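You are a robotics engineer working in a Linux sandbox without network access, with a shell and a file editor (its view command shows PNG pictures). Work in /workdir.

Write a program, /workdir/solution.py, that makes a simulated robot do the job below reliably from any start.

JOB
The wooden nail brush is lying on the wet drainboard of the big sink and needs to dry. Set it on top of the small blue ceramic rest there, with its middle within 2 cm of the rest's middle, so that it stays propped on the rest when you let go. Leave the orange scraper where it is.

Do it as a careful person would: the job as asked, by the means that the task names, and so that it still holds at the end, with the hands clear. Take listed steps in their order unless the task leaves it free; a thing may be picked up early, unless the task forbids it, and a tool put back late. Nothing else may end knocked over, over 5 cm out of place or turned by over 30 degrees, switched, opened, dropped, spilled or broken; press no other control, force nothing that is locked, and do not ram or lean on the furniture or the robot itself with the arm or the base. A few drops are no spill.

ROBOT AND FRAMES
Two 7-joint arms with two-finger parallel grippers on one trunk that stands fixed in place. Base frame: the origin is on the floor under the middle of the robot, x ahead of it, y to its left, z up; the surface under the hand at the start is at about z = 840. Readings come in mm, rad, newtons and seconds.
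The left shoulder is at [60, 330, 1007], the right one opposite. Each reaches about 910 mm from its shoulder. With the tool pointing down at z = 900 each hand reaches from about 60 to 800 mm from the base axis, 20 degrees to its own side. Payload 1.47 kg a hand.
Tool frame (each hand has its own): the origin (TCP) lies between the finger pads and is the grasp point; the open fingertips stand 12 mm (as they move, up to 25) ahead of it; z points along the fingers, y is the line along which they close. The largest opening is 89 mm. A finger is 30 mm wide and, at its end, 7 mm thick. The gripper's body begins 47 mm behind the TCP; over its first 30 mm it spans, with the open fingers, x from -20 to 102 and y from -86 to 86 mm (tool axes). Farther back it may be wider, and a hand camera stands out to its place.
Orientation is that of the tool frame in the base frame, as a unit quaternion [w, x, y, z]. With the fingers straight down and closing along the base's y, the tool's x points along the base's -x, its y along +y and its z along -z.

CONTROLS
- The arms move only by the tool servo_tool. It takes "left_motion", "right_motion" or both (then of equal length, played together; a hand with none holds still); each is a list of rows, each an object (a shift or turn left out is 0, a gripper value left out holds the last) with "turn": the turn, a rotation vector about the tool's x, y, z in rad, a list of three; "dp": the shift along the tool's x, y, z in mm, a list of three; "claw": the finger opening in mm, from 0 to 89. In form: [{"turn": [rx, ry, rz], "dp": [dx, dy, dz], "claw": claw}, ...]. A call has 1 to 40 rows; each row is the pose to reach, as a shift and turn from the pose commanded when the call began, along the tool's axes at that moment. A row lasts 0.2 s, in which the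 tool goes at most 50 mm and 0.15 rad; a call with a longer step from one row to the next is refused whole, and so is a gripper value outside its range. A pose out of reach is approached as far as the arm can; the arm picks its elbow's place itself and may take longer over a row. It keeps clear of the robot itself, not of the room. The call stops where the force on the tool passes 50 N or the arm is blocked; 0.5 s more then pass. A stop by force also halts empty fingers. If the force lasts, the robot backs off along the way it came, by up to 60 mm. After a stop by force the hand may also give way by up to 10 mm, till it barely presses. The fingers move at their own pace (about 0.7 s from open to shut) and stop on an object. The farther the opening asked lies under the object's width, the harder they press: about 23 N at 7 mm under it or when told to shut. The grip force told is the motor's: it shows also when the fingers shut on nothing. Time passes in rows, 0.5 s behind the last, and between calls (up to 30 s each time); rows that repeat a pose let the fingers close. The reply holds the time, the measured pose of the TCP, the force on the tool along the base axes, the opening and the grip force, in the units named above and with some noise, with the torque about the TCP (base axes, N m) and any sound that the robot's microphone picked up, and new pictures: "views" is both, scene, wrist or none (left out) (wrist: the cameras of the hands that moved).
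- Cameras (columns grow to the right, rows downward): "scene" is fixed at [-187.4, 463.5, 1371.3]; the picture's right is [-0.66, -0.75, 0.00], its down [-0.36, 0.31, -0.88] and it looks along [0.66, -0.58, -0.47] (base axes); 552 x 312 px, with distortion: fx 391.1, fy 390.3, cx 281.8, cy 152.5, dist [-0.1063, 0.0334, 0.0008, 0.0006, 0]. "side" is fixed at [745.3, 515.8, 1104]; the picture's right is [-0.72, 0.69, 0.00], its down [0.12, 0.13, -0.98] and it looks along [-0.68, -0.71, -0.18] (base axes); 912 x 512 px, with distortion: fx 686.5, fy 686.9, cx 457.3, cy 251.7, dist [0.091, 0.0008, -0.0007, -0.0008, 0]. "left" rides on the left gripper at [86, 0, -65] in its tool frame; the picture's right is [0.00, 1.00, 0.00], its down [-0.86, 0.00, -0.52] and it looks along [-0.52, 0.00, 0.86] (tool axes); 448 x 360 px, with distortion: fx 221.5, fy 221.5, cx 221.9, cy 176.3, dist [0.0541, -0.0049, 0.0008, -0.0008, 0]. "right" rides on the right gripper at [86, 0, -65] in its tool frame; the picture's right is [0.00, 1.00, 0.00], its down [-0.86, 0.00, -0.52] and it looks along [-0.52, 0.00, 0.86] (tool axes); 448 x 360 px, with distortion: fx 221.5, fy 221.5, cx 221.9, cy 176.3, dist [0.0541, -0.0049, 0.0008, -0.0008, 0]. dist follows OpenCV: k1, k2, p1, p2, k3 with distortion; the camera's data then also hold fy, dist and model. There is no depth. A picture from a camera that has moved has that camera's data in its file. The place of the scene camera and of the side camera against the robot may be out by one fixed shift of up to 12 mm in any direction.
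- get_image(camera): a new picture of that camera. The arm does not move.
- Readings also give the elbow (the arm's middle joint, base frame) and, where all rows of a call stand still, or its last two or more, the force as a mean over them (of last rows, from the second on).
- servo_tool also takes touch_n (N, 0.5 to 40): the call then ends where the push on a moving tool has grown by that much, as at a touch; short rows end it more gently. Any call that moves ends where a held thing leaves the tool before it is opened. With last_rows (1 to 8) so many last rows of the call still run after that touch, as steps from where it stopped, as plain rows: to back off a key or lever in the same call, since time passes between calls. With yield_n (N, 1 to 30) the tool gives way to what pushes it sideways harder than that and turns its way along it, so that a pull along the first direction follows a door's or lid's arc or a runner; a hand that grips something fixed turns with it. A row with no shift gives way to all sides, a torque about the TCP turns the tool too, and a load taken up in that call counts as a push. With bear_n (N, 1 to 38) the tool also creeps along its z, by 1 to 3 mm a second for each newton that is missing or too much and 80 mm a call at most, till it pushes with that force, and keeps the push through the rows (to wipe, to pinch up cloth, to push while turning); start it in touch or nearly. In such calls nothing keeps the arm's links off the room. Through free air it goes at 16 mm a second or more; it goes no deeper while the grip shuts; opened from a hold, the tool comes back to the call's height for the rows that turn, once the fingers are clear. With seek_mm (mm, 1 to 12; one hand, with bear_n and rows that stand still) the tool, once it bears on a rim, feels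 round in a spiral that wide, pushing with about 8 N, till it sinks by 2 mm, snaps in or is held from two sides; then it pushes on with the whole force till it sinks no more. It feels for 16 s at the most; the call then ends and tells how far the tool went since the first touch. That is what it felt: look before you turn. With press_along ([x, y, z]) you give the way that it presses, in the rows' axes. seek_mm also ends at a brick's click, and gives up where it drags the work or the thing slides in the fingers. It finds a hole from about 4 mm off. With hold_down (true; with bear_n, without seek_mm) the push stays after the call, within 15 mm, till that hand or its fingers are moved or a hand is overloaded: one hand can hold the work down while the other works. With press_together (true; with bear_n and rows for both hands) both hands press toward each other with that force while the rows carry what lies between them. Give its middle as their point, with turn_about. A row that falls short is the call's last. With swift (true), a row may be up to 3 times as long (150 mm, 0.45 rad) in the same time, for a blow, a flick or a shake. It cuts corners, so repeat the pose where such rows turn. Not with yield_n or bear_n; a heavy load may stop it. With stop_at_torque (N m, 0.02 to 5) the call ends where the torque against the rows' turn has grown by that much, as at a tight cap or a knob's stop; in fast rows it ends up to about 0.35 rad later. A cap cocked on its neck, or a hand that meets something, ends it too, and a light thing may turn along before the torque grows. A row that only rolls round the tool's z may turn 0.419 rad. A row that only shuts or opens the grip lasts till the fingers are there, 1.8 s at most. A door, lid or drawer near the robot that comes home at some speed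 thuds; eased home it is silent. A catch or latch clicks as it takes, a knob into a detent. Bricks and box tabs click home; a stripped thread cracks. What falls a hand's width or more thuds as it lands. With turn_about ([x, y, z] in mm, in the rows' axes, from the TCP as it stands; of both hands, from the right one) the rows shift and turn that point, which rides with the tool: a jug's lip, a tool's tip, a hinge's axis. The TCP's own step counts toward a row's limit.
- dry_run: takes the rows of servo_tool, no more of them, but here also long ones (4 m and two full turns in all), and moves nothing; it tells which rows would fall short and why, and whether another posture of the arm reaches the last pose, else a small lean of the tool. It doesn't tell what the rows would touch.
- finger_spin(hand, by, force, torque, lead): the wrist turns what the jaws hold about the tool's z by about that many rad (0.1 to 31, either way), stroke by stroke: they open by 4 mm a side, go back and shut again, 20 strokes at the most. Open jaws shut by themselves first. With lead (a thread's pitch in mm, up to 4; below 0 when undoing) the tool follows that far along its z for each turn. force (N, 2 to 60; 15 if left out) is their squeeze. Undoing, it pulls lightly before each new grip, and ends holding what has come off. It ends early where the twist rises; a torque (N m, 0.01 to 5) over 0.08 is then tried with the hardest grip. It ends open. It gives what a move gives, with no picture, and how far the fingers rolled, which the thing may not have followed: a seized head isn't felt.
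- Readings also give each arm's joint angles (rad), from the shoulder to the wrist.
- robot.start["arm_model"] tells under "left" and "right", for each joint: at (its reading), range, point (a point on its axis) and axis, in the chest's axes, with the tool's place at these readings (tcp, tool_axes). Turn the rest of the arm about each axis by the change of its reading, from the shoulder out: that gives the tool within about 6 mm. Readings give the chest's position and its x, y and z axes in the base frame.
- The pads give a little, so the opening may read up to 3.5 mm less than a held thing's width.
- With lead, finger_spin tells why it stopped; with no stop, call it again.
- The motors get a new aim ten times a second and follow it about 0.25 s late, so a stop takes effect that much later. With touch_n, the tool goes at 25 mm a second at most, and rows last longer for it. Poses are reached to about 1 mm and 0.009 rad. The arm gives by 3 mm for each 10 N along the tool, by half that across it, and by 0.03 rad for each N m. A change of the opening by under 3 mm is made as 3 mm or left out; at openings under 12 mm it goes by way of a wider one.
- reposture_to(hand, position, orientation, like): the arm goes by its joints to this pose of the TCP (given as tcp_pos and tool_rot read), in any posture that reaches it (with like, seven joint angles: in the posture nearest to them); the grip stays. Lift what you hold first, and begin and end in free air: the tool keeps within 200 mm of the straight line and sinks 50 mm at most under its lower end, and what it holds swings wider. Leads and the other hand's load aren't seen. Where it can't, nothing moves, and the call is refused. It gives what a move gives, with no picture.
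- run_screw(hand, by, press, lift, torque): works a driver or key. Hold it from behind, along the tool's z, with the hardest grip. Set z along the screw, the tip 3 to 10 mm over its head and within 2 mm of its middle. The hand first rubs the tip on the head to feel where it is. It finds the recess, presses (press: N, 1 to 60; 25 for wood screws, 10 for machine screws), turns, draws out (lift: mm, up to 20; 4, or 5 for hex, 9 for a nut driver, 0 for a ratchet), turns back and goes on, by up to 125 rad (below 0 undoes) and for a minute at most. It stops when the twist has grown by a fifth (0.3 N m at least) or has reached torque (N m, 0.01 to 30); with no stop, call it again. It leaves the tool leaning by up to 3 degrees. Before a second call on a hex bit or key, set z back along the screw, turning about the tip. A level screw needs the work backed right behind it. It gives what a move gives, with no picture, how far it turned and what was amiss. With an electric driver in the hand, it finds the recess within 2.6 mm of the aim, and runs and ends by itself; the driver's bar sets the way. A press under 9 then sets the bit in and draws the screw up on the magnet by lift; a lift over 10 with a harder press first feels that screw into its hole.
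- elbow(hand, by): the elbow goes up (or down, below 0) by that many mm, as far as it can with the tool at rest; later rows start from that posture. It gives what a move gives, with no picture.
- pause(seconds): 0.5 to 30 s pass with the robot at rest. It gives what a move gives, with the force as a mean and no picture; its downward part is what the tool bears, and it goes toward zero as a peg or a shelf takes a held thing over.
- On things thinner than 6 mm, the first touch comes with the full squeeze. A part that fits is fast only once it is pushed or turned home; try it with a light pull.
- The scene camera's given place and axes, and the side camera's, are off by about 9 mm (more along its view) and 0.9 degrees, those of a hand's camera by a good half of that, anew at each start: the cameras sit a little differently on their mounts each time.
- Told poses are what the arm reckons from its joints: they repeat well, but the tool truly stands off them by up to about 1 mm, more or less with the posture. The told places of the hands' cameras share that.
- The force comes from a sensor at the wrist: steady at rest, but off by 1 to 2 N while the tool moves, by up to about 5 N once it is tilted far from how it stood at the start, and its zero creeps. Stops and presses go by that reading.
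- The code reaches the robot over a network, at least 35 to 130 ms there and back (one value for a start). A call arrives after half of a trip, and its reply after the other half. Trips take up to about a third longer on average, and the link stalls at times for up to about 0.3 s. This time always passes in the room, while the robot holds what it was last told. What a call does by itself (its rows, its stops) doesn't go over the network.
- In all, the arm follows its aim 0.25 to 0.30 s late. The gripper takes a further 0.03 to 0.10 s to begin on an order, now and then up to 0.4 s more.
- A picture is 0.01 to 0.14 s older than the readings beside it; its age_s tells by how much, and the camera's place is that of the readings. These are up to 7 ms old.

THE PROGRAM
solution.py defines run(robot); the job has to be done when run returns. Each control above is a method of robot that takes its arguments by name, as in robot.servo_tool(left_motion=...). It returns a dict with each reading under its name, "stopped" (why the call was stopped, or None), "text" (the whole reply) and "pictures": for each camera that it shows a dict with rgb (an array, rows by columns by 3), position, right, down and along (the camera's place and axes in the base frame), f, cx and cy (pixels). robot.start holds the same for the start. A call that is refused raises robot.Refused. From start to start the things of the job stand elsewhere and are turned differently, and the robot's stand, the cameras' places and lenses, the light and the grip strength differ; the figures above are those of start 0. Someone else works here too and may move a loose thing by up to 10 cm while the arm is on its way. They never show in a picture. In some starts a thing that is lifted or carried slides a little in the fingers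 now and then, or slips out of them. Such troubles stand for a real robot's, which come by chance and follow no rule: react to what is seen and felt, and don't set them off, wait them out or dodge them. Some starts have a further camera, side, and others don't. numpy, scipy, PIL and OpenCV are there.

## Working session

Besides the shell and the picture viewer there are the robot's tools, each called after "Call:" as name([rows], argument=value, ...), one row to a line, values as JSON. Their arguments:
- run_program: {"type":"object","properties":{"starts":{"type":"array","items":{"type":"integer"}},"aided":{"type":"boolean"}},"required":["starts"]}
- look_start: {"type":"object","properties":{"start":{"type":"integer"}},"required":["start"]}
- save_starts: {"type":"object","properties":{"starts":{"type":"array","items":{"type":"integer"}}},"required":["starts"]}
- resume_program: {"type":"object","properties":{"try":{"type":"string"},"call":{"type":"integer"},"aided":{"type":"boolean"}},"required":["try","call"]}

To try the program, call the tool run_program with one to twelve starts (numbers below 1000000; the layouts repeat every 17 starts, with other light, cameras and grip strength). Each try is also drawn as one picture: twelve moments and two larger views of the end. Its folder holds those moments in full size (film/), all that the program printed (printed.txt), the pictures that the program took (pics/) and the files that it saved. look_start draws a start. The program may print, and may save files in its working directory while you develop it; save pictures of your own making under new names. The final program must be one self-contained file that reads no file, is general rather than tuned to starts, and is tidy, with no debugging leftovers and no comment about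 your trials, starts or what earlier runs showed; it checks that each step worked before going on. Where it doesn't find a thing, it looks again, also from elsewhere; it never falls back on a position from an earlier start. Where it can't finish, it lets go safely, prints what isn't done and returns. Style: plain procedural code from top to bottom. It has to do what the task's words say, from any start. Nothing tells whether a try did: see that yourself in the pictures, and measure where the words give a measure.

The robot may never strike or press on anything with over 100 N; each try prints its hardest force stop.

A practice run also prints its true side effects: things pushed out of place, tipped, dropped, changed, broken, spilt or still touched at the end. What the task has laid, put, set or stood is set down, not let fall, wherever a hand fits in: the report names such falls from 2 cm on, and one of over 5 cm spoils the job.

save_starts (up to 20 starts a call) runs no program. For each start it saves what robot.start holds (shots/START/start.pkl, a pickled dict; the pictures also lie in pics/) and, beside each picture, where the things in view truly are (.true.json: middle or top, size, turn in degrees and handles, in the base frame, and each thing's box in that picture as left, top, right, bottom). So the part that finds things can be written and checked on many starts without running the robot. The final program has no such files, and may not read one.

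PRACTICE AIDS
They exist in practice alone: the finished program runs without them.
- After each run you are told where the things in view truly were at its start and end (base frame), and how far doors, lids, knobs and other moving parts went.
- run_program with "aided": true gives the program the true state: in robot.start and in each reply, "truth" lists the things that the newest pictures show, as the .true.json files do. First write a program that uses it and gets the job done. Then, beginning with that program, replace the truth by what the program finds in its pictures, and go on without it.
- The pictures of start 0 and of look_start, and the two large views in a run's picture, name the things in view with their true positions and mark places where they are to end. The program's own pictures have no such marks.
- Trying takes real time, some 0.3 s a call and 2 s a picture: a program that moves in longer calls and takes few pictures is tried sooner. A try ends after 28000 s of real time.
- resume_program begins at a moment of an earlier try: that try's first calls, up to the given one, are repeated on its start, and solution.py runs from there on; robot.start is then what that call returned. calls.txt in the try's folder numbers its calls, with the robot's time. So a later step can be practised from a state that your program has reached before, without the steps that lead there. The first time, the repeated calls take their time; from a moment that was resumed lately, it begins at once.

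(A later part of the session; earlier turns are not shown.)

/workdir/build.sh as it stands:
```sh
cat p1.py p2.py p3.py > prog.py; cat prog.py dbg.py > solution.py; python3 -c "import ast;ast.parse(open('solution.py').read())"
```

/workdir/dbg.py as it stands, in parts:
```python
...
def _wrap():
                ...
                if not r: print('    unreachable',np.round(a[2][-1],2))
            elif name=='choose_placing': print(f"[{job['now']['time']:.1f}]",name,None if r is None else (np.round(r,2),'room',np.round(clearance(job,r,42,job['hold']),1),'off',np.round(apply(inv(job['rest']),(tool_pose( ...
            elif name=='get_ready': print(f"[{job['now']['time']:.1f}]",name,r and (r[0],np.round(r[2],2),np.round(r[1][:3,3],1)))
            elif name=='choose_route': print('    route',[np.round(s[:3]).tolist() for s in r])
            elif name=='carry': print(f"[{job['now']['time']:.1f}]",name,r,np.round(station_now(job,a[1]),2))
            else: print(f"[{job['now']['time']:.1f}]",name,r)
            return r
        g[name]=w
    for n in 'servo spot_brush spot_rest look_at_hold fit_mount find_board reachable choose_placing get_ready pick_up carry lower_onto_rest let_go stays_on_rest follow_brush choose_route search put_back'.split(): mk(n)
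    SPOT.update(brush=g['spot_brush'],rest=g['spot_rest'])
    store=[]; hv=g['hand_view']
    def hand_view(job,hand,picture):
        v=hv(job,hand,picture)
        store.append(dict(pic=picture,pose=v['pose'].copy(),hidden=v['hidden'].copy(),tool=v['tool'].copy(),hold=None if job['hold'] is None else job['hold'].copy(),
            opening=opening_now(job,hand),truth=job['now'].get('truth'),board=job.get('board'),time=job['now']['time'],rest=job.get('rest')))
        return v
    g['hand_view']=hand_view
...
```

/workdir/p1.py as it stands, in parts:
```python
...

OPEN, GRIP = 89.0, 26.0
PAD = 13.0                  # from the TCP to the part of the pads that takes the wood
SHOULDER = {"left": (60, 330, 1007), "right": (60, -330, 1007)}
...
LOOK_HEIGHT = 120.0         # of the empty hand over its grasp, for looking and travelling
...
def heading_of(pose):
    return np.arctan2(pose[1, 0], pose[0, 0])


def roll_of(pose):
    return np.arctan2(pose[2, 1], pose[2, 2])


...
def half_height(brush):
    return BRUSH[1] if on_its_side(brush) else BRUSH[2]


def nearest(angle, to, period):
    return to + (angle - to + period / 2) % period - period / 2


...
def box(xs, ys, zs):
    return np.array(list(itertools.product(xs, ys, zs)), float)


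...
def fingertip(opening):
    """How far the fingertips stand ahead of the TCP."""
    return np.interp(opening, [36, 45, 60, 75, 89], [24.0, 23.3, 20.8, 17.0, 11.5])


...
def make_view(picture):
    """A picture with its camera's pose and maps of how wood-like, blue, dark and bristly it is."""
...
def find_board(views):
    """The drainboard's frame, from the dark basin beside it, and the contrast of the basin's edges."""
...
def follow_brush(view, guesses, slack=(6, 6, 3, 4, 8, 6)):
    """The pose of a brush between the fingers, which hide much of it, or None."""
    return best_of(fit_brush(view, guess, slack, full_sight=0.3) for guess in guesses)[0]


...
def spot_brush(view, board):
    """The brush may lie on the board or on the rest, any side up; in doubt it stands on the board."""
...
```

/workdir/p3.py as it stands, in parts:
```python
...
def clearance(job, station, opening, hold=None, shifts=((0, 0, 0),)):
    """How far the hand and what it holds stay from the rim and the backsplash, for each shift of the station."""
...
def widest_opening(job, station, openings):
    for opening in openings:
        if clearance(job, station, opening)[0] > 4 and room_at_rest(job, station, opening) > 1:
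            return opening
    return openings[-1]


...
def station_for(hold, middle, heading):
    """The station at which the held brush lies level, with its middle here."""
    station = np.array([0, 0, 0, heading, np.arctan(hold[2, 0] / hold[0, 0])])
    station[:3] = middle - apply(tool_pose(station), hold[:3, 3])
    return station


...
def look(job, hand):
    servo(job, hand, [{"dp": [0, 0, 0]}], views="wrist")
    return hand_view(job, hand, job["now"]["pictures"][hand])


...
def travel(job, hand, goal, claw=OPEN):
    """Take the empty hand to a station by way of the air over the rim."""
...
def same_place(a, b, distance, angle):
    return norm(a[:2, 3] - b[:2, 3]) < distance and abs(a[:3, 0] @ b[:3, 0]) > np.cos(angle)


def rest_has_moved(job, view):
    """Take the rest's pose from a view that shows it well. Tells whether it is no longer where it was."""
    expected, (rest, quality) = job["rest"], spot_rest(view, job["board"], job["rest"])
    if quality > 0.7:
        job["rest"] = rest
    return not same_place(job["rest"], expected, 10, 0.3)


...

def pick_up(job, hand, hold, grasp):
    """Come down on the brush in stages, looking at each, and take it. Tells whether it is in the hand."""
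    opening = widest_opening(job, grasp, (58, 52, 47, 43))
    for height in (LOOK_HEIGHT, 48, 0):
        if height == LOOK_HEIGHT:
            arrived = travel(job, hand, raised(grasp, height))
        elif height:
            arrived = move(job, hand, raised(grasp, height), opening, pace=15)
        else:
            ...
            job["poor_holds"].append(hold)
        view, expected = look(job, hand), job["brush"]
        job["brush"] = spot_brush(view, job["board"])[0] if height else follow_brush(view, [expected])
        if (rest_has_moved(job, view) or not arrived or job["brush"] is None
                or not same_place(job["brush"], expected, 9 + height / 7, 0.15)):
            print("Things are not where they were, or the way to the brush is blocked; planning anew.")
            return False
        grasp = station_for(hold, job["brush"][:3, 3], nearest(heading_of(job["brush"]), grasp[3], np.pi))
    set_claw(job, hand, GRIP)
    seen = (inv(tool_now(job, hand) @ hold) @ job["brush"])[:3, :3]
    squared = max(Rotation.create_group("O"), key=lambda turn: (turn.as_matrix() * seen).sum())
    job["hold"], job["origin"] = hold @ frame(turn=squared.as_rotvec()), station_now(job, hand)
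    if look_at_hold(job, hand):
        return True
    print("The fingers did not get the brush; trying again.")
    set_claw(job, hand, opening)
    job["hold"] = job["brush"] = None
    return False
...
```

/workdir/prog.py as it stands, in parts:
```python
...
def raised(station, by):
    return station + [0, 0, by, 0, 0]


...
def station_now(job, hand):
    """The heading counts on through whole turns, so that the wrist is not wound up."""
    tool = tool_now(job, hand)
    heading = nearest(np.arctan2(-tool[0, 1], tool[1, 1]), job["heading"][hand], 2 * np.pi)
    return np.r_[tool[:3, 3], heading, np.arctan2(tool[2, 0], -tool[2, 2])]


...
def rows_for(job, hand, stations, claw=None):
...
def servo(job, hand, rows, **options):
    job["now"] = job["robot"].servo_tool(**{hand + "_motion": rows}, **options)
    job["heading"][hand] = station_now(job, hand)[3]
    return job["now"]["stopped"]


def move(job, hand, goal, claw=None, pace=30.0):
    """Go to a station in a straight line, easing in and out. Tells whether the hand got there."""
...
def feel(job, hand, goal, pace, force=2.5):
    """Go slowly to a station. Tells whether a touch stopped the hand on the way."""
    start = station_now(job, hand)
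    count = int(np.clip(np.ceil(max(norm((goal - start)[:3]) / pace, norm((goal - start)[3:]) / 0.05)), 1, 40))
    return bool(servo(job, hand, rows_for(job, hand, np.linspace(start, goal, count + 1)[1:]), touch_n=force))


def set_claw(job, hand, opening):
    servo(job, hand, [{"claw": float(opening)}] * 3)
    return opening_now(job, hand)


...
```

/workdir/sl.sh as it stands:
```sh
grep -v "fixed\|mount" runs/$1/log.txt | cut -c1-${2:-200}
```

```bash
cd /workdir && for r in runs/039_*; do echo $r; sed -n '1,/search/p' $r/log.txt | grep -v mount | cut -c1-110 | awk '/unreachable/{n++;next}{if(n)print "   unreachable x" n; n=0; print}' | tail -14; done
```

```text
runs/039_start3400
    spot_rest fixed [370.2 123.2 840. ] h-19.0 roll0.0 pitch-0.0 ERR [ 11.2 -10.8   0.3] -2.0 truetilt 0 q0.82
    spot_rest fixed None q0.00
    spot_brush hand None q0.00
    spot_brush hand [334.3 -33.6 848.2] h-1.5 roll-0.7 pitch4.5 ERR [ 1.3  1.4 -8.8] -1.5 truetilt 0 q0.86
    spot_brush fixed [339.1 -46.9 855.1] h-0.6 roll-0.4 pitch0.1 ERR [  6.1 -11.9  -1.9] -0.6 truetilt 0 q0.94
    spot_brush fixed [331.1 -26.6 857.1] h-6.5 roll2.9 pitch9.3 ERR [-1.9  8.4  0.1] -6.5 truetilt 0 q0.79
    spot_brush hand [334.4 -36.3 852.6] h-2.0 roll2.6 pitch-6.8 ERR [ 1.4 -1.3 -4.4] -2.0 truetilt 0 q0.93
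    spot_brush hand None q0.00
    spot_brush hand None q0.00
    spot_brush hand [333.3 -35.6 857. ] h1.4 roll0.6 pitch-3.1 ERR [ 0.3 -0.6 -0. ] 1.4 truetilt 0 q0.88
    spot_brush hand [333.2 -34.6 857.9] h-0.9 roll-0.4 pitch-1.5 ERR [0.2 0.4 0.9] -0.9 truetilt 0 q0.96
    spot_brush hand None q0.00
    spot_brush hand [334.3 -35.5 856. ] h-1.5 roll0.6 pitch-1.4 ERR [ 1.3 -0.5 -1. ] -1.5 truetilt 0 q0.86
[42.2] search True
runs/039_start3405
    spot_rest fixed None q0.00
    spot_rest fixed [300.3 169.3 840. ] h3.3 roll0.0 pitch0.0 ERR [-8.7  2.3  0.3] -0.7 truetilt 0 q0.84
    spot_brush hand [285.2 218.1 862. ] h0.4 roll179.1 pitch0.8 ERR [  1.2 -11.9   5. ] 0.4 truetilt 0 q0.45
    spot_brush hand [282.8 227.3 857.3] h-1.5 roll-0.1 pitch2.1 ERR [-1.2 -2.7  0.3] -1.5 truetilt 0 q0.61
    spot_brush fixed [265.9 225.2 860.1] h-0.8 roll0.6 pitch-2.0 ERR [-18.1  -4.8   3.1] -0.8 truetilt 0 q0.99
    spot_brush fixed [262.8 248.  860.6] h4.1 roll-179.6 pitch-2.2 ERR [-21.2  18.    3.6] 4.1 truetilt 0 q0.4
    spot_brush hand [283.5 227.8 857.1] h1.5 roll0.9 pitch-3.3 ERR [-0.5 -2.2  0.1] 1.5 truetilt 0 q0.93
    spot_brush hand None q0.00
    spot_brush hand None q0.00
    spot_brush hand None q0.00
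    spot_brush hand [281.3 228.9 853.7] h-2.1 roll0.2 pitch-4.1 ERR [-2.7 -1.1 -3.3] -2.1 truetilt 0 q0.93
    spot_brush hand None q0.00
    spot_brush hand [283.3 229.6 852.1] h-0.1 roll1.0 pitch-1.5 ERR [-0.7 -0.4 -4.9] -0.1 truetilt 0 q0.89
[50.1] search True
runs/039_start3414
    spot_rest fixed [ 493.3 -119.9  840. ] h76.1 roll-0.0 pitch-0.0 ERR [-7.7 12.1  0.3] 1.1 truetilt 0 q0.90
    spot_rest fixed [ 478.9 -152.3  840. ] h76.1 roll-0.0 pitch-0.0 ERR [-22.1 -20.3   0.3] 1.1 truetilt 0 q0.
    spot_brush hand [536.6 112.4 855.2] h-43.1 roll-0.7 pitch-3.2 ERR [-0.4  2.4 -1.8] 1.9 truetilt 0 q0.83
    spot_brush hand [540.2 111.6 855.6] h-46.1 roll-0.3 pitch1.5 ERR [ 3.2  1.6 -1.4] -1.1 truetilt 0 q0.94
    spot_brush fixed [528.9 126.  858.5] h-45.4 roll0.2 pitch-2.1 ERR [-8.1 16.   1.5] -0.4 truetilt 0 q0.84
    spot_brush fixed [523.4 104.1 863.5] h-45.0 roll-1.1 pitch-0.1 ERR [-13.6  -5.9   6.5] 0.0 truetilt 0 q0.9
    spot_brush hand [538.3 110.6 856.1] h-42.5 roll-0.9 pitch-4.3 ERR [ 1.3  0.6 -0.9] 2.5 truetilt 0 q0.92
    spot_brush hand [538.1 110.  856.2] h-42.5 roll0.2 pitch-5.3 ERR [ 1.1  0.  -0.8] 2.5 truetilt 0 q0.93
    spot_brush hand None q0.00
    spot_brush hand [536.4 109.5 859. ] h-44.3 roll-0.2 pitch-1.7 ERR [-0.6 -0.5  2. ] 0.7 truetilt 0 q0.71
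    spot_brush hand [541.8 109.  854.6] h-45.2 roll-0.4 pitch-0.6 ERR [ 4.8 -1.  -2.4] -0.2 truetilt 0 q0.93
    spot_brush hand None q0.00
    spot_brush hand [538.5 110.8 855.2] h-43.0 roll-0.4 pitch-3.3 ERR [ 1.5  0.8 -1.8] 2.0 truetilt 0 q0.90
[53.2] search True
```

```bash
cd /workdir && sh build.sh && cp prog.py solution.py && python -c "import solution" && awk 'length>120' solution.py | wc -l; grep -n "if False\|if True\|DEV\|truth" solution.py; md5sum solution.py
```

```text
0
dc37714570878b539339c6af33b41ef9  solution.py
```

Call:
run_program(starts=[181219,865269,243462,188185,975372,188885,325719,352844,224980,604151,979492,758589])

```text
start 181219: the program ran to its end; ended at 78 s after 39 calls; force stops 0; side effects: none; picture: runs/040_start181219/film.png
truly, at the start (base frame, mm): nail brush middle [428.0, 181.0, 857.0], turned -180.0 degrees; chopstick rest middle [377.0, 64.0, 847.0], turned -104.0 degrees; dough scraper middle [570.0, -74.0, 841.0], turned 180.0 degrees
truly, at the end (base frame, mm): nail brush middle [377.0, 64.0, 872.0], turned 77.0 degrees; chopstick rest middle [377.0, 64.0, 847.0], turned -104.0 degrees; dough scraper middle [570.0, -74.0, 841.0], turned 180.0 degrees
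Things are not where they were, or the way to the brush is blocked; planning anew.
The brush lies on the rest.

start 865269: the program ran to its end; ended at 60 s after 33 calls; force stops 0; side effects: none; picture: runs/040_start865269/film.png
truly, at the start (base frame, mm): nail brush middle [509.0, 35.0, 857.0], turned -180.0 degrees; chopstick rest middle [294.0, -130.0, 847.0], turned -79.0 degrees; dough scraper middle [570.0, 144.0, 841.0], turned 180.0 degrees
truly, at the end (base frame, mm): nail brush middle [295.0, -130.0, 872.0], turned -178.0 degrees; chopstick rest middle [294.0, -130.0, 847.0], turned -79.0 degrees; dough scraper middle [570.0, 144.0, 841.0], turned 180.0 degrees
The brush lies on the rest.

start 243462: the program ran to its end; ended at 72 s after 39 calls; force stops 0; side effects: none; picture: runs/040_start243462/film.png
truly, at the start (base frame, mm): nail brush middle [284.0, 230.0, 857.0], turned -180.0 degrees; chopstick rest middle [309.0, 167.0, 847.0], turned 4.0 degrees; dough scraper middle [570.0, 212.0, 841.0], turned 180.0 degrees
truly, at the end (base frame, mm): nail brush middle [308.0, 167.0, 872.0], turned -176.0 degrees; chopstick rest middle [309.0, 167.0, 847.0], turned 4.0 degrees; dough scraper middle [570.0, 212.0, 841.0], turned 180.0 degrees
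Things are not where they were, or the way to the brush is blocked; planning anew.
The brush lies on the rest.

start 188185: the program ran to its end; ended at 56 s after 32 calls; force stops 0; side effects: none; picture: runs/040_start188185/film.png
truly, at the start (base frame, mm): nail brush middle [337.0, -1.0, 857.0], turned -180.0 degrees; chopstick rest middle [386.0, -187.0, 847.0], turned 6.0 degrees; dough scraper middle [481.0, -30.0, 841.0], turned 180.0 degrees
truly, at the end (base frame, mm): nail brush middle [385.0, -183.0, 872.0], turned -174.0 degrees; chopstick rest middle [386.0, -187.0, 847.0], turned 6.0 degrees; dough scraper middle [481.0, -30.0, 841.0], turned 180.0 degrees
The brush lies on the rest.

start 975372: the program ran to its end; ended at 73 s after 32 calls; force stops 0; side effects: none; picture: runs/040_start975372/film.png
truly, at the start (base frame, mm): nail brush middle [537.0, 110.0, 857.0], turned 135.0 degrees; chopstick rest middle [501.0, -132.0, 847.0], turned 75.0 degrees
truly, at the end (base frame, mm): nail brush middle [509.0, -121.0, 872.0], turned 135.0 degrees; chopstick rest middle [501.0, -132.0, 847.0], turned 75.0 degrees; dough scraper middle [797.0, -9.0, 841.0], turned 135.0 degrees; hand soap pump middle [529.0, -790.0, 1254.0], slid to -0.0 (shut 0.0, open 16.0); hand sink hot tap middle [632.0, -703.0, 952.0], turned to 0.0 degrees (shut 0.0, open 80.0)
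truly, parts that move: hand soap pump slides from 0 (shut) to 16 (open) mm: -0 at the start, -0 to -0 on the way, -0 at the end; hand sink hot tap turns from 0 (shut) to 80 (open) degrees: 0 at the start, 0 to 0 on the way, 0 at the end
The brush lies on the rest.

start 188885: the program ran to its end; ended at 284 s after 166 calls; force stops 0; side effects: none; picture: runs/040_start188885/film.png
truly, at the start (base frame, mm): nail brush middle [350.0, -95.0, 857.0], turned 180.0 degrees; chopstick rest middle [819.0, -94.0, 847.0], turned -115.0 degrees
truly, at the end (base frame, mm): nail brush middle [426.0, -139.0, 857.0], turned 178.0 degrees; chopstick rest middle [819.0, -94.0, 847.0], turned -115.0 degrees; dough scraper middle [728.0, 20.0, 841.0], turned 180.0 degrees
Things are not where they were, or the way to the brush is blocked; planning anew.
Things are not where they were, or the way to the brush is blocked; planning anew.
Things are not where they were, or the way to the brush is blocked; planning anew.
Things are not where they were, or the way to the brush is blocked; planning anew.
Things are not where they were, or the way to the brush is blocked; planning anew.
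Things are not where they were, or the way to the brush is blocked; planning anew.
Things are not where they were, or the way to the brush is blocked; planning anew.
Things are not where they were, or the way to the brush is blocked; planning anew.
Things are not where they were, or the way to the brush is blocked; planning anew.
Things are not where they were, or the way to the brush is blocked; planning anew.
Things are not where they were, or the way to the brush is blocked; planning anew.
Things are not where they were, or the way to the brush is blocked; planning anew.
Things are not where they were, or the way to the brush is blocked; planning anew.
Things are not where they were, or the way to the brush is blocked; planning anew.
Things are not where they were, or the way to the brush is blocked; planning anew.
Not done: the brush could not be set on the rest.

start 325719: the program ran to its end; ended at 74 s after 40 calls; force stops 0; side effects: none; picture: runs/040_start325719/film.png
truly, at the start (base frame, mm): nail brush middle [428.0, 181.0, 857.0], turned -180.0 degrees; chopstick rest middle [377.0, 64.0, 847.0], turned -104.0 degrees; dough scraper middle [570.0, -74.0, 841.0], turned 180.0 degrees
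truly, at the end (base frame, mm): nail brush middle [377.0, 64.0, 872.0], turned -103.0 degrees; chopstick rest middle [377.0, 64.0, 847.0], turned -104.0 degrees; dough scraper middle [570.0, -74.0, 841.0], turned 180.0 degrees
Things are not where they were, or the way to the brush is blocked; planning anew.
The brush lies on the rest.

start 352844: the program ran to its end; ended at 78 s after 40 calls; force stops 0; side effects: none; picture: runs/040_start352844/film.png
truly, at the start (base frame, mm): nail brush middle [659.0, -110.0, 857.0], turned 180.0 degrees; chopstick rest middle [428.0, -145.0, 847.0], turned -36.0 degrees; dough scraper middle [683.0, -30.0, 841.0], turned 180.0 degrees
truly, at the end (base frame, mm): nail brush middle [429.0, -145.0, 872.0], turned 144.0 degrees; chopstick rest middle [428.0, -145.0, 847.0], turned -36.0 degrees; dough scraper middle [683.0, -30.0, 841.0], turned 180.0 degrees
Things are not where they were, or the way to the brush is blocked; planning anew.
The brush lies on the rest.

start 224980: the program ran to its end; ended at 92 s after 54 calls; force stops 0; side effects: none; picture: runs/040_start224980/film.png
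truly, at the start (base frame, mm): nail brush middle [374.0, 77.0, 857.0], turned 180.0 degrees; chopstick rest middle [549.0, 113.0, 847.0], turned 86.0 degrees; dough scraper middle [620.0, 125.0, 841.0], turned 180.0 degrees
truly, at the end (base frame, mm): nail brush middle [549.0, 114.0, 872.0], turned 86.0 degrees; chopstick rest middle [549.0, 113.0, 847.0], turned 86.0 degrees; dough scraper middle [620.0, 125.0, 841.0], turned 180.0 degrees
The brush has slipped out of the fingers; looking for it.
The brush lies on the rest.

start 604151: the program ran to its end; ended at 97 s after 53 calls; force stops 0; side effects: none; picture: runs/040_start604151/film.png
truly, at the start (base frame, mm): nail brush middle [284.0, 230.0, 857.0], turned 180.0 degrees; chopstick rest middle [309.0, 167.0, 847.0], turned 4.0 degrees; dough scraper middle [570.0, 212.0, 841.0], turned 180.0 degrees
truly, at the end (base frame, mm): nail brush middle [309.0, 167.0, 872.0], turned -176.0 degrees; chopstick rest middle [309.0, 167.0, 847.0], turned 4.0 degrees; dough scraper middle [570.0, 212.0, 841.0], turned 180.0 degrees
The brush has slipped out of the fingers; looking for it.
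The brush lies on the rest.

start 979492: the program ran to its end; ended at 107 s after 65 calls; force stops 0; side effects: none; picture: runs/040_start979492/film.png
truly, at the start (base frame, mm): nail brush middle [509.0, 35.0, 857.0], turned 180.0 degrees; chopstick rest middle [294.0, -130.0, 847.0], turned -79.0 degrees; dough scraper middle [570.0, 144.0, 841.0], turned 180.0 degrees
truly, at the end (base frame, mm): nail brush middle [293.0, -124.0, 872.0], turned -179.0 degrees; chopstick rest middle [294.0, -130.0, 847.0], turned -79.0 degrees; dough scraper middle [570.0, 144.0, 841.0], turned 180.0 degrees
Things are not where they were, or the way to the brush is blocked; planning anew.
The brush has slipped out of the fingers; looking for it.
Things are not where they were, or the way to the brush is blocked; planning anew.
The brush lies on the rest.

start 758589: the program ran to its end; ended at 71 s after 36 calls; force stops 0; side effects: none; picture: runs/040_start758589/film.png
truly, at the start (base frame, mm): nail brush middle [350.0, -95.0, 857.0], turned 180.0 degrees; chopstick rest middle [819.0, -94.0, 847.0], turned -115.0 degrees; dough scraper middle [728.0, 20.0, 841.0], turned 180.0 degrees
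truly, at the end (base frame, mm): nail brush middle [816.0, -94.0, 872.0], turned -166.0 degrees; chopstick rest middle [819.0, -94.0, 847.0], turned -115.0 degrees; dough scraper middle [728.0, 20.0, 841.0], turned 180.0 degrees; hand sink hot tap middle [944.0, -450.0, 952.0], turned to 0.0 degrees (shut 0.0, open 80.0)
truly, parts that move: hand sink hot tap turns from 0 (shut) to 80 (open) degrees: 0 at the start, 0 to 0 on the way, 0 at the end
The brush lies on the rest.
```

Call:
run_program(starts=[5100,5101,5102,5103,5104,5105,5106,5107,5108,5109,5110,5111])

```text
start 5100: the program ran to its end; ended at 94 s after 53 calls; force stops 0; side effects: none; picture: runs/041_start5100/film.png
truly, at the start (base frame, mm): nail brush middle [333.0, -35.0, 857.0], turned -180.0 degrees; chopstick rest middle [359.0, 134.0, 847.0], turned -17.0 degrees; dough scraper middle [549.0, 20.0, 841.0], turned 180.0 degrees
truly, at the end (base frame, mm): nail brush middle [357.0, 133.0, 872.0], turned 173.0 degrees; chopstick rest middle [359.0, 134.0, 847.0], turned -17.0 degrees; dough scraper middle [549.0, 20.0, 841.0], turned 180.0 degrees
The brush has slipped out of the fingers; looking for it.
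The brush lies on the rest.

start 5101: the program ran to its end; ended at 86 s after 41 calls; force stops 0; side effects: none; picture: runs/041_start5101/film.png
truly, at the start (base frame, mm): nail brush middle [563.0, 84.0, 857.0], turned 180.0 degrees; chopstick rest middle [426.0, 144.0, 847.0], turned -40.0 degrees; dough scraper middle [526.0, 20.0, 841.0], turned 180.0 degrees
truly, at the end (base frame, mm): nail brush middle [426.0, 144.0, 872.0], turned -40.0 degrees; chopstick rest middle [426.0, 144.0, 847.0], turned -40.0 degrees; dough scraper middle [526.0, 20.0, 841.0], turned 180.0 degrees
Things are not where they were, or the way to the brush is blocked; planning anew.
The brush lies on the rest.

start 5102: the program ran to its end; ended at 90 s after 54 calls; force stops 0; side effects: none; picture: runs/041_start5102/film.png
truly, at the start (base frame, mm): nail brush middle [374.0, 77.0, 857.0], turned 180.0 degrees; chopstick rest middle [549.0, 113.0, 847.0], turned 86.0 degrees; dough scraper middle [620.0, 125.0, 841.0], turned 180.0 degrees
truly, at the end (base frame, mm): nail brush middle [550.0, 113.0, 872.0], turned 84.0 degrees; chopstick rest middle [549.0, 113.0, 847.0], turned 86.0 degrees; dough scraper middle [620.0, 125.0, 841.0], turned 180.0 degrees
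The brush has slipped out of the fingers; looking for it.
The brush lies on the rest.

start 5103: the program ran to its end; ended at 90 s after 52 calls; force stops 0; side effects: none; picture: runs/041_start5103/film.png
truly, at the start (base frame, mm): nail brush middle [509.0, 35.0, 857.0], turned 180.0 degrees; chopstick rest middle [294.0, -130.0, 847.0], turned -79.0 degrees; dough scraper middle [570.0, 144.0, 841.0], turned 180.0 degrees
truly, at the end (base frame, mm): nail brush middle [293.0, -127.0, 872.0], turned -179.0 degrees; chopstick rest middle [294.0, -130.0, 847.0], turned -79.0 degrees; dough scraper middle [570.0, 144.0, 841.0], turned 180.0 degrees
The brush has slipped out of the fingers; looking for it.
The brush lies on the rest.

start 5104: the program ran to its end; ended at 72 s after 34 calls; force stops 0; side effects: none; picture: runs/041_start5104/film.png
truly, at the start (base frame, mm): nail brush middle [540.0, 7.0, 857.0], turned 180.0 degrees; chopstick rest middle [647.0, 116.0, 847.0], turned -162.0 degrees; dough scraper middle [660.0, 20.0, 841.0], turned 180.0 degrees
truly, at the end (base frame, mm): nail brush middle [646.0, 116.0, 872.0], turned -162.0 degrees; chopstick rest middle [647.0, 116.0, 847.0], turned -162.0 degrees; dough scraper middle [660.0, 20.0, 841.0], turned 180.0 degrees
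The brush lies on the rest.

start 5105: the program ran to its end; ended at 73 s after 40 calls; force stops 0; side effects: none; picture: runs/041_start5105/film.png
truly, at the start (base frame, mm): nail brush middle [284.0, 230.0, 857.0], turned 180.0 degrees; chopstick rest middle [309.0, 167.0, 847.0], turned 4.0 degrees; dough scraper middle [570.0, 212.0, 841.0], turned 180.0 degrees
truly, at the end (base frame, mm): nail brush middle [308.0, 167.0, 872.0], turned -176.0 degrees; chopstick rest middle [310.0, 167.0, 847.0], turned 3.0 degrees; dough scraper middle [570.0, 212.0, 841.0], turned 180.0 degrees
Things are not where they were, or the way to the brush is blocked; planning anew.
The brush lies on the rest.

start 5106: the program ran to its end; ended at 72 s after 33 calls; force stops 0; side effects: none; picture: runs/041_start5106/film.png
truly, at the start (base frame, mm): nail brush middle [656.0, 186.0, 857.0], turned 180.0 degrees; chopstick rest middle [455.0, 136.0, 847.0], turned -175.0 degrees; dough scraper middle [661.0, 70.0, 841.0], turned 180.0 degrees
truly, at the end (base frame, mm): nail brush middle [456.0, 136.0, 872.0], turned -175.0 degrees; chopstick rest middle [455.0, 136.0, 847.0], turned -175.0 degrees; dough scraper middle [661.0, 70.0, 841.0], turned 180.0 degrees
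The brush lies on the rest.

start 5107: the program ran to its end; ended at 81 s after 41 calls; force stops 0; side effects: none; picture: runs/041_start5107/film.png
truly, at the start (base frame, mm): nail brush middle [524.0, 145.0, 857.0], turned -180.0 degrees; chopstick rest middle [525.0, -126.0, 847.0], turned -1.0 degrees; dough scraper middle [581.0, -30.0, 841.0], turned 180.0 degrees
truly, at the end (base frame, mm): nail brush middle [526.0, -125.0, 872.0], turned 178.0 degrees; chopstick rest middle [525.0, -127.0, 847.0], turned 0.0 degrees; dough scraper middle [581.0, -30.0, 841.0], turned 180.0 degrees
Things are not where they were, or the way to the brush is blocked; planning anew.
The brush lies on the rest.

start 5108: the program ran to its end; ended at 61 s after 32 calls; force stops 0; side effects: none; picture: runs/041_start5108/film.png
truly, at the start (base frame, mm): nail brush middle [614.0, 31.0, 857.0], turned 180.0 degrees; chopstick rest middle [359.0, 74.0, 847.0], turned -111.0 degrees
truly, at the end (base frame, mm): nail brush middle [358.0, 73.0, 872.0], turned -171.0 degrees; chopstick rest middle [359.0, 74.0, 847.0], turned -111.0 degrees; dough scraper middle [733.0, 70.0, 841.0], turned 180.0 degrees
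The brush lies on the rest.

start 5109: the program ran to its end; ended at 72 s after 33 calls; force stops 0; side effects: none; picture: runs/041_start5109/film.png
truly, at the start (base frame, mm): nail brush middle [659.0, -110.0, 857.0], turned 180.0 degrees; chopstick rest middle [428.0, -145.0, 847.0], turned -36.0 degrees; dough scraper middle [683.0, -30.0, 841.0], turned 180.0 degrees
truly, at the end (base frame, mm): nail brush middle [428.0, -144.0, 872.0], turned 145.0 degrees; chopstick rest middle [428.0, -145.0, 847.0], turned -36.0 degrees; dough scraper middle [683.0, -30.0, 841.0], turned 180.0 degrees
The brush lies on the rest.

start 5110: the program ran to its end; ended at 57 s after 32 calls; force stops 0; side effects: none; picture: runs/041_start5110/film.png
truly, at the start (base frame, mm): nail brush middle [421.0, 97.0, 857.0], turned 180.0 degrees; chopstick rest middle [310.0, 63.0, 847.0], turned 17.0 degrees; dough scraper middle [464.0, -30.0, 841.0], turned 180.0 degrees
truly, at the end (base frame, mm): nail brush middle [310.0, 63.0, 872.0], turned -162.0 degrees; chopstick rest middle [310.0, 63.0, 847.0], turned 17.0 degrees; dough scraper middle [464.0, -30.0, 841.0], turned 180.0 degrees
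The brush lies on the rest.

start 5111: the program ran to its end; ended at 58 s after 33 calls; force stops 0; side effects: none; picture: runs/041_start5111/film.png
truly, at the start (base frame, mm): nail brush middle [345.0, 124.0, 857.0], turned 180.0 degrees; chopstick rest middle [541.0, -38.0, 847.0], turned -165.0 degrees; dough scraper middle [570.0, 52.0, 841.0], turned 180.0 degrees
truly, at the end (base frame, mm): nail brush middle [540.0, -38.0, 872.0], turned -164.0 degrees; chopstick rest middle [541.0, -38.0, 847.0], turned -165.0 degrees; dough scraper middle [570.0, 52.0, 841.0], turned 180.0 degrees
The brush lies on the rest.
```

View /workdir/runs/040_start188885/film.png

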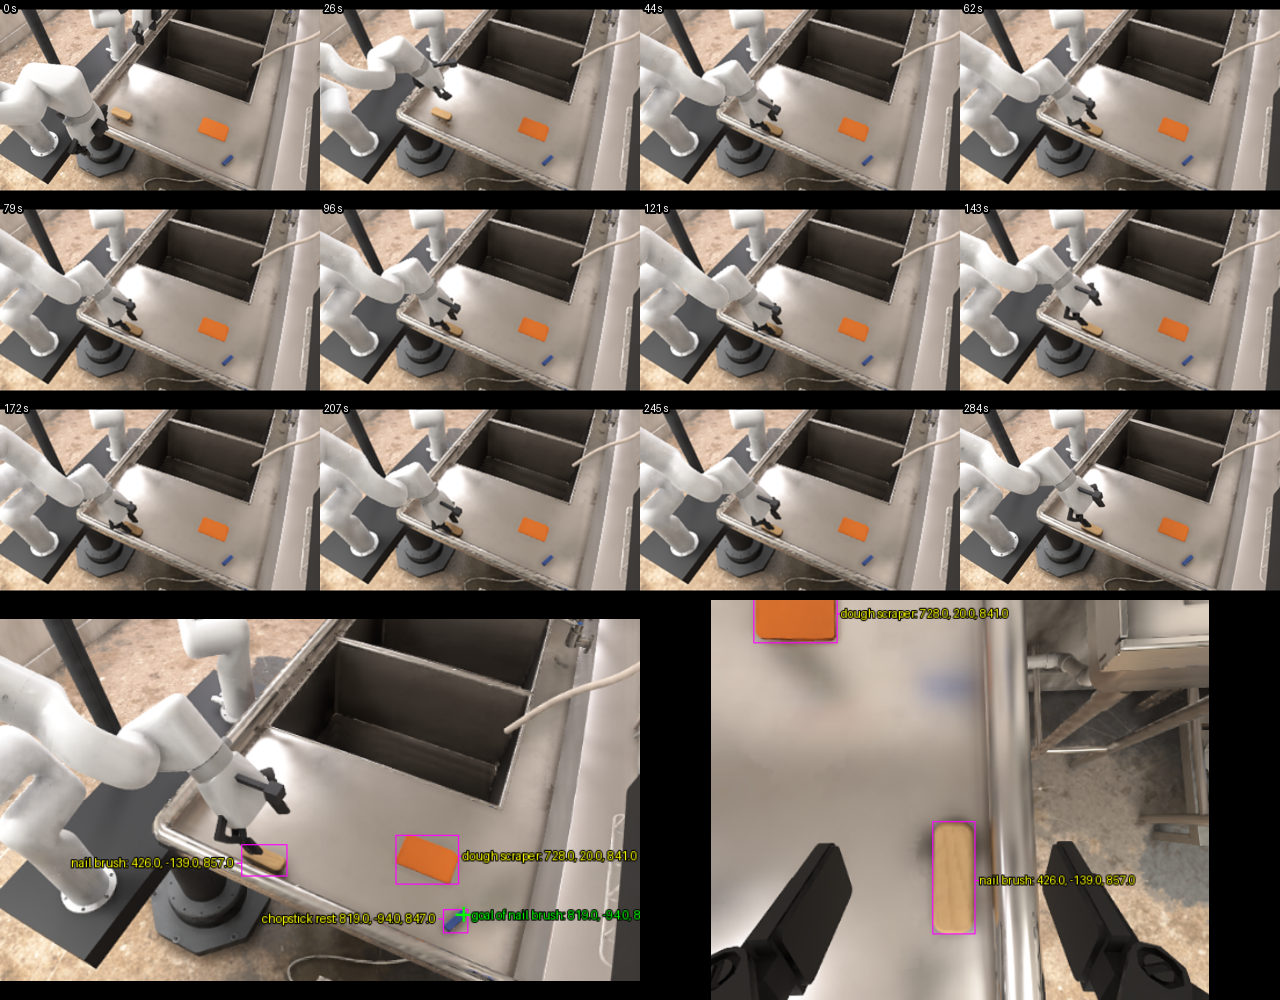

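```bash
cd /workdir && ls runs/040_start188885/pics | grep png | tr '\n' ' ' | cut -c1-700; cat > t20.py <<'EOF'
import sys,json,glob
exec(open('p1.py').read())
np.set_printoptions(suppress=True)
def load(f):
    p=json.load(open(f)); p['rgb']=cv2.imread(f[:-4]+'png')[...,::-1]; return make_view(p)
r=sys.argv[1]
fs=sorted(f for f in glob.glob(f'runs/{r}/pics/*.json') if 'true' not in f and ('left' in f or 'right' in f))[:int(sys.argv[2])]
V=[load(f) for f in fs]; B,_=find_board(V[:2]); print(B[:2,3])
for f,v in zip(fs,V):
    o=[]
    for fn in(spot_brush,spot_rest):
        p,q=fn(v,B); o.append('-' if p is None else f"{np.round(p[:3,3])} h{np.degrees(heading_of(p)):.0f} r{np.degrees(roll_of(p)):.0f} q{q:.2f}")
    print(f[-14:],np.round(v['pose'][:3,3]),o)
EOF
python t20.py 040_start188885 22
```

```text
000_left.png 000_right.png 000_scene.png 000_side.png 005_right.png 011_right.png 014_right.png 020_right.png 023_right.png 027_right.png 034_right.png 037_right.png 041_right.png 048_right.png 051_right.png 055_right.png 062_right.png 065_right.png 069_right.png 076_right.png 079_right.png 082_right.png 090_right.png 092_right.png 096_right.png 103_right.png 105_right.png 109_right.png 116_right.png 118_right.png 122_right.png 128_right.png 131_right.png 134_right.png 141_right.png 143_right.png 147_right.png 153_right.png 156_right.png 159_right.png 166_right.png 168_right.png 171_right.png 178_right.png 180_right.png 184_right.png 190_right.png 192_right.png 196_right.png 
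[243.5 221.5]
/000_left.json [ 288.  114. 1212.] ['[349. -99. 856.] h-4 r-0 q0.95', '[ 825. -107.  840.] h64 r0 q0.96']
000_right.json [ 328. -304. 1120.] ['[ 345. -103.  854.] h-2 r-2 q0.55', '[ 796. -123.  840.] h21 r-0 q0.71']
005_right.json [ 317.   30. 1104.] ['[ 347. -101.  854.] h-3 r-0 q0.94', '[810. -98. 840.] h66 r0 q0.96']
011_right.json [ 377.  -96. 1095.] ['[352. -90. 850.] h0 r-1 q0.95', '-']
014_right.json [ 373.  -95. 1020.] ['[ 429. -133.  856.] h-2 r1 q0.99', '-']
020_right.json [ 470. -140. 1090.] ['[ 427. -133.  848.] h-1 r-2 q0.91', '-']
023_right.json [ 466. -141. 1010.] ['[ 429. -134.  855.] h-2 r1 q0.93', '-']
027_right.json [ 470. -139.  995.] ['[ 429. -134.  855.] h-2 r1 q0.94', '-']
034_right.json [ 451. -139. 1106.] ['[ 428. -133.  848.] h-2 r-1 q0.92', '-']
037_right.json [ 449. -140. 1028.] ['[ 429. -134.  856.] h-2 r2 q0.94', '-']
041_right.json [ 451. -138. 1004.] ['[ 429. -134.  855.] h-2 r-1 q0.87', '-']
048_right.json [ 451. -140. 1096.] ['[ 428. -133.  849.] h-1 r-1 q0.93', '-']
051_right.json [ 448. -140. 1017.] ['[ 429. -134.  855.] h-2 r-3 q0.92', '-']
055_right.json [ 451. -140. 1006.] ['[ 429. -134.  855.] h-2 r-1 q0.85', '-']
062_right.json [ 470. -141. 1099.] ['[ 428. -133.  851.] h-2 r3 q0.95', '-']
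065_right.json [ 467. -141. 1019.] ['[ 429. -133.  855.] h-2 r2 q0.91', '-']
069_right.json [ 469. -139.  998.] ['[ 429. -134.  855.] h-2 r1 q0.95', '-']
076_right.json [ 469. -140. 1107.] ['[ 428. -133.  851.] h-2 r2 q0.95', '-']
079_right.json [ 465. -141. 1027.] ['[ 429. -134.  853.] h-1 r-1 q0.90', '-']
082_right.json [ 469. -139. 1005.] ['[ 429. -133.  855.] h-1 r2 q0.93', '-']
090_right.json [ 468. -139. 1096.] ['[ 427. -134.  849.] h-2 r-3 q0.93', '-']
092_right.json [ 466. -141. 1018.] ['[ 430. -134.  856.] h-2 r2 q0.97', '-']
```

```bash
cd /workdir && cp p3.py p3_v5.py && cp p1.py p1_v5.py && python - <<'EOF'
def sub(f,pairs):
    s=open(f).read()
    for a,b in pairs:
        assert s.count(a)==1,(f,a)
        s=s.replace(a,b)
    open(f,'w').write(s)
sub('p1.py',[('OPEN, GRIP = 89.0, 26.0\n','OPEN, GRIP, SLIDE = 89.0, 26.0, 14.0        # openings of the fingers\n')])
s=open('p3.py').read()
a=s.index('def pick_up('); b=s.index('    set_claw(job, hand, GRIP)\n    seen')
s=s[:a]+'''def slide_clear(job, hand, grasp):
    """Slide the brush away from the rim, with the fingertips on top of it, till there is room for this grasp."""
    print("The brush lies too near the rim; sliding it clear.")
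    shifts = box(np.arange(-40, 41, 5), np.arange(-40, 41, 5), [0])
    room = clearance(job, grasp, 52, shifts=shifts) - job["margin"]
    shift = shifts[np.argmin(norm(shifts, axis=1) + 5 * np.maximum(10 - room, 0))]
    height = job["board"][2, 3] + 2 * half_height(job["brush"]) + fingertip(SLIDE)
    top = np.r_[job["brush"][:2, 3], height, grasp[3], 0]
    if move(job, hand, raised(top, 45), SLIDE, pace=10) and feel(job, hand, raised(top, -8), pace=2, force=3):
        here = station_now(job, hand)
        if here[2] < height + 8:
            servo(job, hand, rows_for(job, hand, np.linspace(here, here + np.r_[shift, 0, 0], 14)), bear_n=5)
    job["brush"] = None


def pick_up(job, hand, hold, grasp):
    """Come down on the brush in stages, looking at each, and take it. Tells whether it is in the hand."""
    opening = widest_opening(job, grasp, (58, 52, 47, 43))
    for height in (LOOK_HEIGHT, 48, 0):
        if height == LOOK_HEIGHT:
            arrived = travel(job, hand, raised(grasp, height))
        elif height:
            arrived = move(job, hand, raised(grasp, height), opening, pace=15)
        else:
            move(job, hand, raised(grasp, 42), pace=5)
            arrived = not feel(job, hand, grasp, pace=3.5, force=4) or station_now(job, hand)[2] < grasp[2] + 4
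        view, expected = look(job, hand), job["brush"]
        job["brush"] = spot_brush(view, job["board"])[0] if height else follow_brush(view, [expected])
        if not arrived:
            print("The way to the brush is blocked; planning anew.")
            job["poor_holds"].append(hold)
            job["margin"] += 3 * (clearance(job, grasp, opening)[0] < job["margin"] + 12)
            return False
        if (rest_has_moved(job, view) or job["brush"] is None
                or not same_place(job["brush"], expected, 9 + height / 7, 0.15)):
            print("Things are not where they were; planning anew.")
            return False
        grasp = station_for(hold, job["brush"][:3, 3], nearest(heading_of(job["brush"]), grasp[3], np.pi))
        cramped = clearance(job, grasp, 45)[0] < job["margin"] + 2
        if height == LOOK_HEIGHT and cramped and not same_place(job["brush"], job["rest"], 25, np.pi):
            slide_clear(job, hand, grasp)
            return False
'''+s[b:]
open('p3.py','w').write(s)
EOF
sed -i "s/get_ready pick_up carry/get_ready pick_up slide_clear carry/" dbg.py; sh build.sh; sed -n 8,18p runs/040_start188885/calls.txt
```

```text
8 29.7 s servo_tool
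9 32.6 s servo_tool
10 33.6 s servo_tool
11 36.3 s servo_tool
12 37.8 s servo_tool
13 38.6 s dry_run
14 40.2 s servo_tool
15 41.1 s servo_tool
16 44.1 s servo_tool
17 45.0 s servo_tool
18 47.2 s servo_tool
```

Call:
resume_program(try="040_start188885", call=13, aided=true)

```text
start 188885: the program ran to its end; ended at 130 s after 47 calls; force stops 0; side effects: none; picture: runs/042_start188885/film.png
truly, at the start (base frame, mm): nail brush middle [350.0, -95.0, 857.0], turned 180.0 degrees; chopstick rest middle [819.0, -94.0, 847.0], turned -115.0 degrees
truly, at the end (base frame, mm): nail brush middle [816.0, -97.0, 872.0], turned -125.0 degrees; chopstick rest middle [819.0, -94.0, 847.0], turned -115.0 degrees; dough scraper middle [728.0, 20.0, 841.0], turned 180.0 degrees; hand sink hot tap middle [944.0, -450.0, 952.0], turned to 0.0 degrees (shut 0.0, open 80.0)
truly, parts that move: hand sink hot tap turns from 0 (shut) to 80 (open) degrees: 0 at the start, 0 to 0 on the way, 0 at the end
The brush lies too near the rim; sliding it clear.
The brush lies on the rest.
```

```bash
cd /workdir && sh sl.sh 042_start188885 170 | head -40
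```

```text
    board [226. 228.] -1.0 0.43
    spot_brush hand None q0.00
    spot_brush hand [ 425.1 -141.5  853.4] h-2.0 roll-0.8 pitch-1.8 ERR [-0.9 -2.5 -3.6] -0.0 truetilt 0 q0.98
    spot_rest hand None q0.00
    spot_rest hand None q0.00
    board [207.5 228.5] -0.3 0.42
    spot_brush hand [ 429.4 -137.8  854.2] h-1.7 roll-0.6 pitch-0.4 ERR [ 3.4  1.2 -2.8] 0.3 truetilt 0 q0.96
    spot_rest hand [826.7 -89.9 840. ] h63.6 roll0.0 pitch-0.0 ERR [7.7 4.1 0.3] -1.4 truetilt 0 q0.96
[52.9] get_ready ('right', array([ 436.98, -138.  ,  882.78,   -0.03,    0.62]), array([-10.4,   0. ,  27.6]))
    spot_brush hand [ 426.8 -137.6  851.1] h-1.8 roll1.6 pitch2.4 ERR [ 0.8  1.4 -5.9] 0.2 truetilt 0 q0.96
    spot_rest hand None q0.00
The brush lies too near the rim; sliding it clear.
   [67.3] stopped: stopped in row 24 (right hand): the force on the tool changed by as much as was asked; the commanded pose now  [ 427.5  -138.3   898.6    -0.03    0.  
[70.8] slide_clear None
[70.8] pick_up False
    spot_brush hand None q0.00
    spot_brush hand [ 427.1 -108.8  855.5] h-1.4 roll-0.4 pitch-0.4 ERR [ 1.1  1.2 -1.5] 0.6 truetilt 0 q1.00
[78.0] search True
[78.0] get_ready ('right', array([ 419.56, -108.66,  874.05,   -3.17,    0.62]), array([-4.6,  0. , 19.5]))
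    spot_brush hand [ 422.9 -110.4  851. ] h-1.5 roll-0.0 pitch-1.6 ERR [-3.1 -0.4 -6. ] 0.5 truetilt 0 q0.97
    spot_rest hand None q0.00
    spot_brush hand [ 425.1 -109.9  856.4] h-1.9 roll-1.1 pitch0.6 ERR [-0.9  0.1 -0.6] 0.1 truetilt 0 q0.97
    spot_rest hand None q0.00
    follow [ 425.4 -109.4  856. ] h-1.5 roll-1.2 pitch0.0 ERR [-0.6  0.6 -1. ] 0.5 truetilt 0
    spot_rest hand None q0.00
    hold True [-5.  -0.1 20.1] pitch 34.7 w 36.0 [ 425.3 -110.3  856.1] h-1.9 roll-0.2 pitch0.6 ERR [-0.7  0.7 -0.9] 0.1 truetilt 0
[102.4] pick_up True
[102.4] choose_placing (array([ 814.42, -105.31,  890.72,   -2.21,    0.61]), 'room', array([1.6]), 'off', array([-12. ,   3. ,  31.4]), 'phi', -10)
    route [[418.0, -110.0, 907.0], [755.0, -90.0, 907.0]]
[108.2] carry True [754.8  -90.2  906.9   -2.21   0.62]
    hold True [-4.9 -0.3 20.1] pitch 35.2 w 36.0 [758.9 -83.9 887.7] h53.6 roll0.2 pitch0.1 ERR [-1.1  1.1 -1.3] 0.6 truetilt 0
    spot_rest hand [817.6 -93.3 840.3] h65.2 roll-0.0 pitch-0.0 ERR [-1.4  0.7  0.6] 0.2 truetilt 0 q0.90
[109.1] choose_placing (array([ 810.88, -101.84,  890.9 ,   -2.18,    0.61]), 'room', array([6.6]), 'off', array([-3. ,  1.5, 31.4]), 'phi', -10)
    route [[755.0, -90.0, 907.0], [811.0, -102.0, 907.0]]
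[110.7] carry True [ 811.2  -101.    906.6    -2.18    0.61]
    hold True [-4.9 -0.3 20.1] pitch 35.3 w 36.0 [815.4 -95.1 887.6] h55.4 roll0.0 pitch-0.5 ERR [-0.6  0.9 -1.4] 0.4 truetilt 0
    spot_rest hand None q0.00
   [117.1] stopped: stopped in row 12 (right hand): the force on the tool changed by as much as was asked; the commanded pose now  [ 811.   -102.    890.4    -2.18    0.6
    hold True [-4.9 -0.1 20.1] pitch 35.3 w 36.0 [815.4 -95.7 871.2] h55.7 roll-0.3 pitch0.0 ERR [-0.6  1.3 -0.8] 0.7 truetilt 0
[118.0] lower_onto_rest True
```

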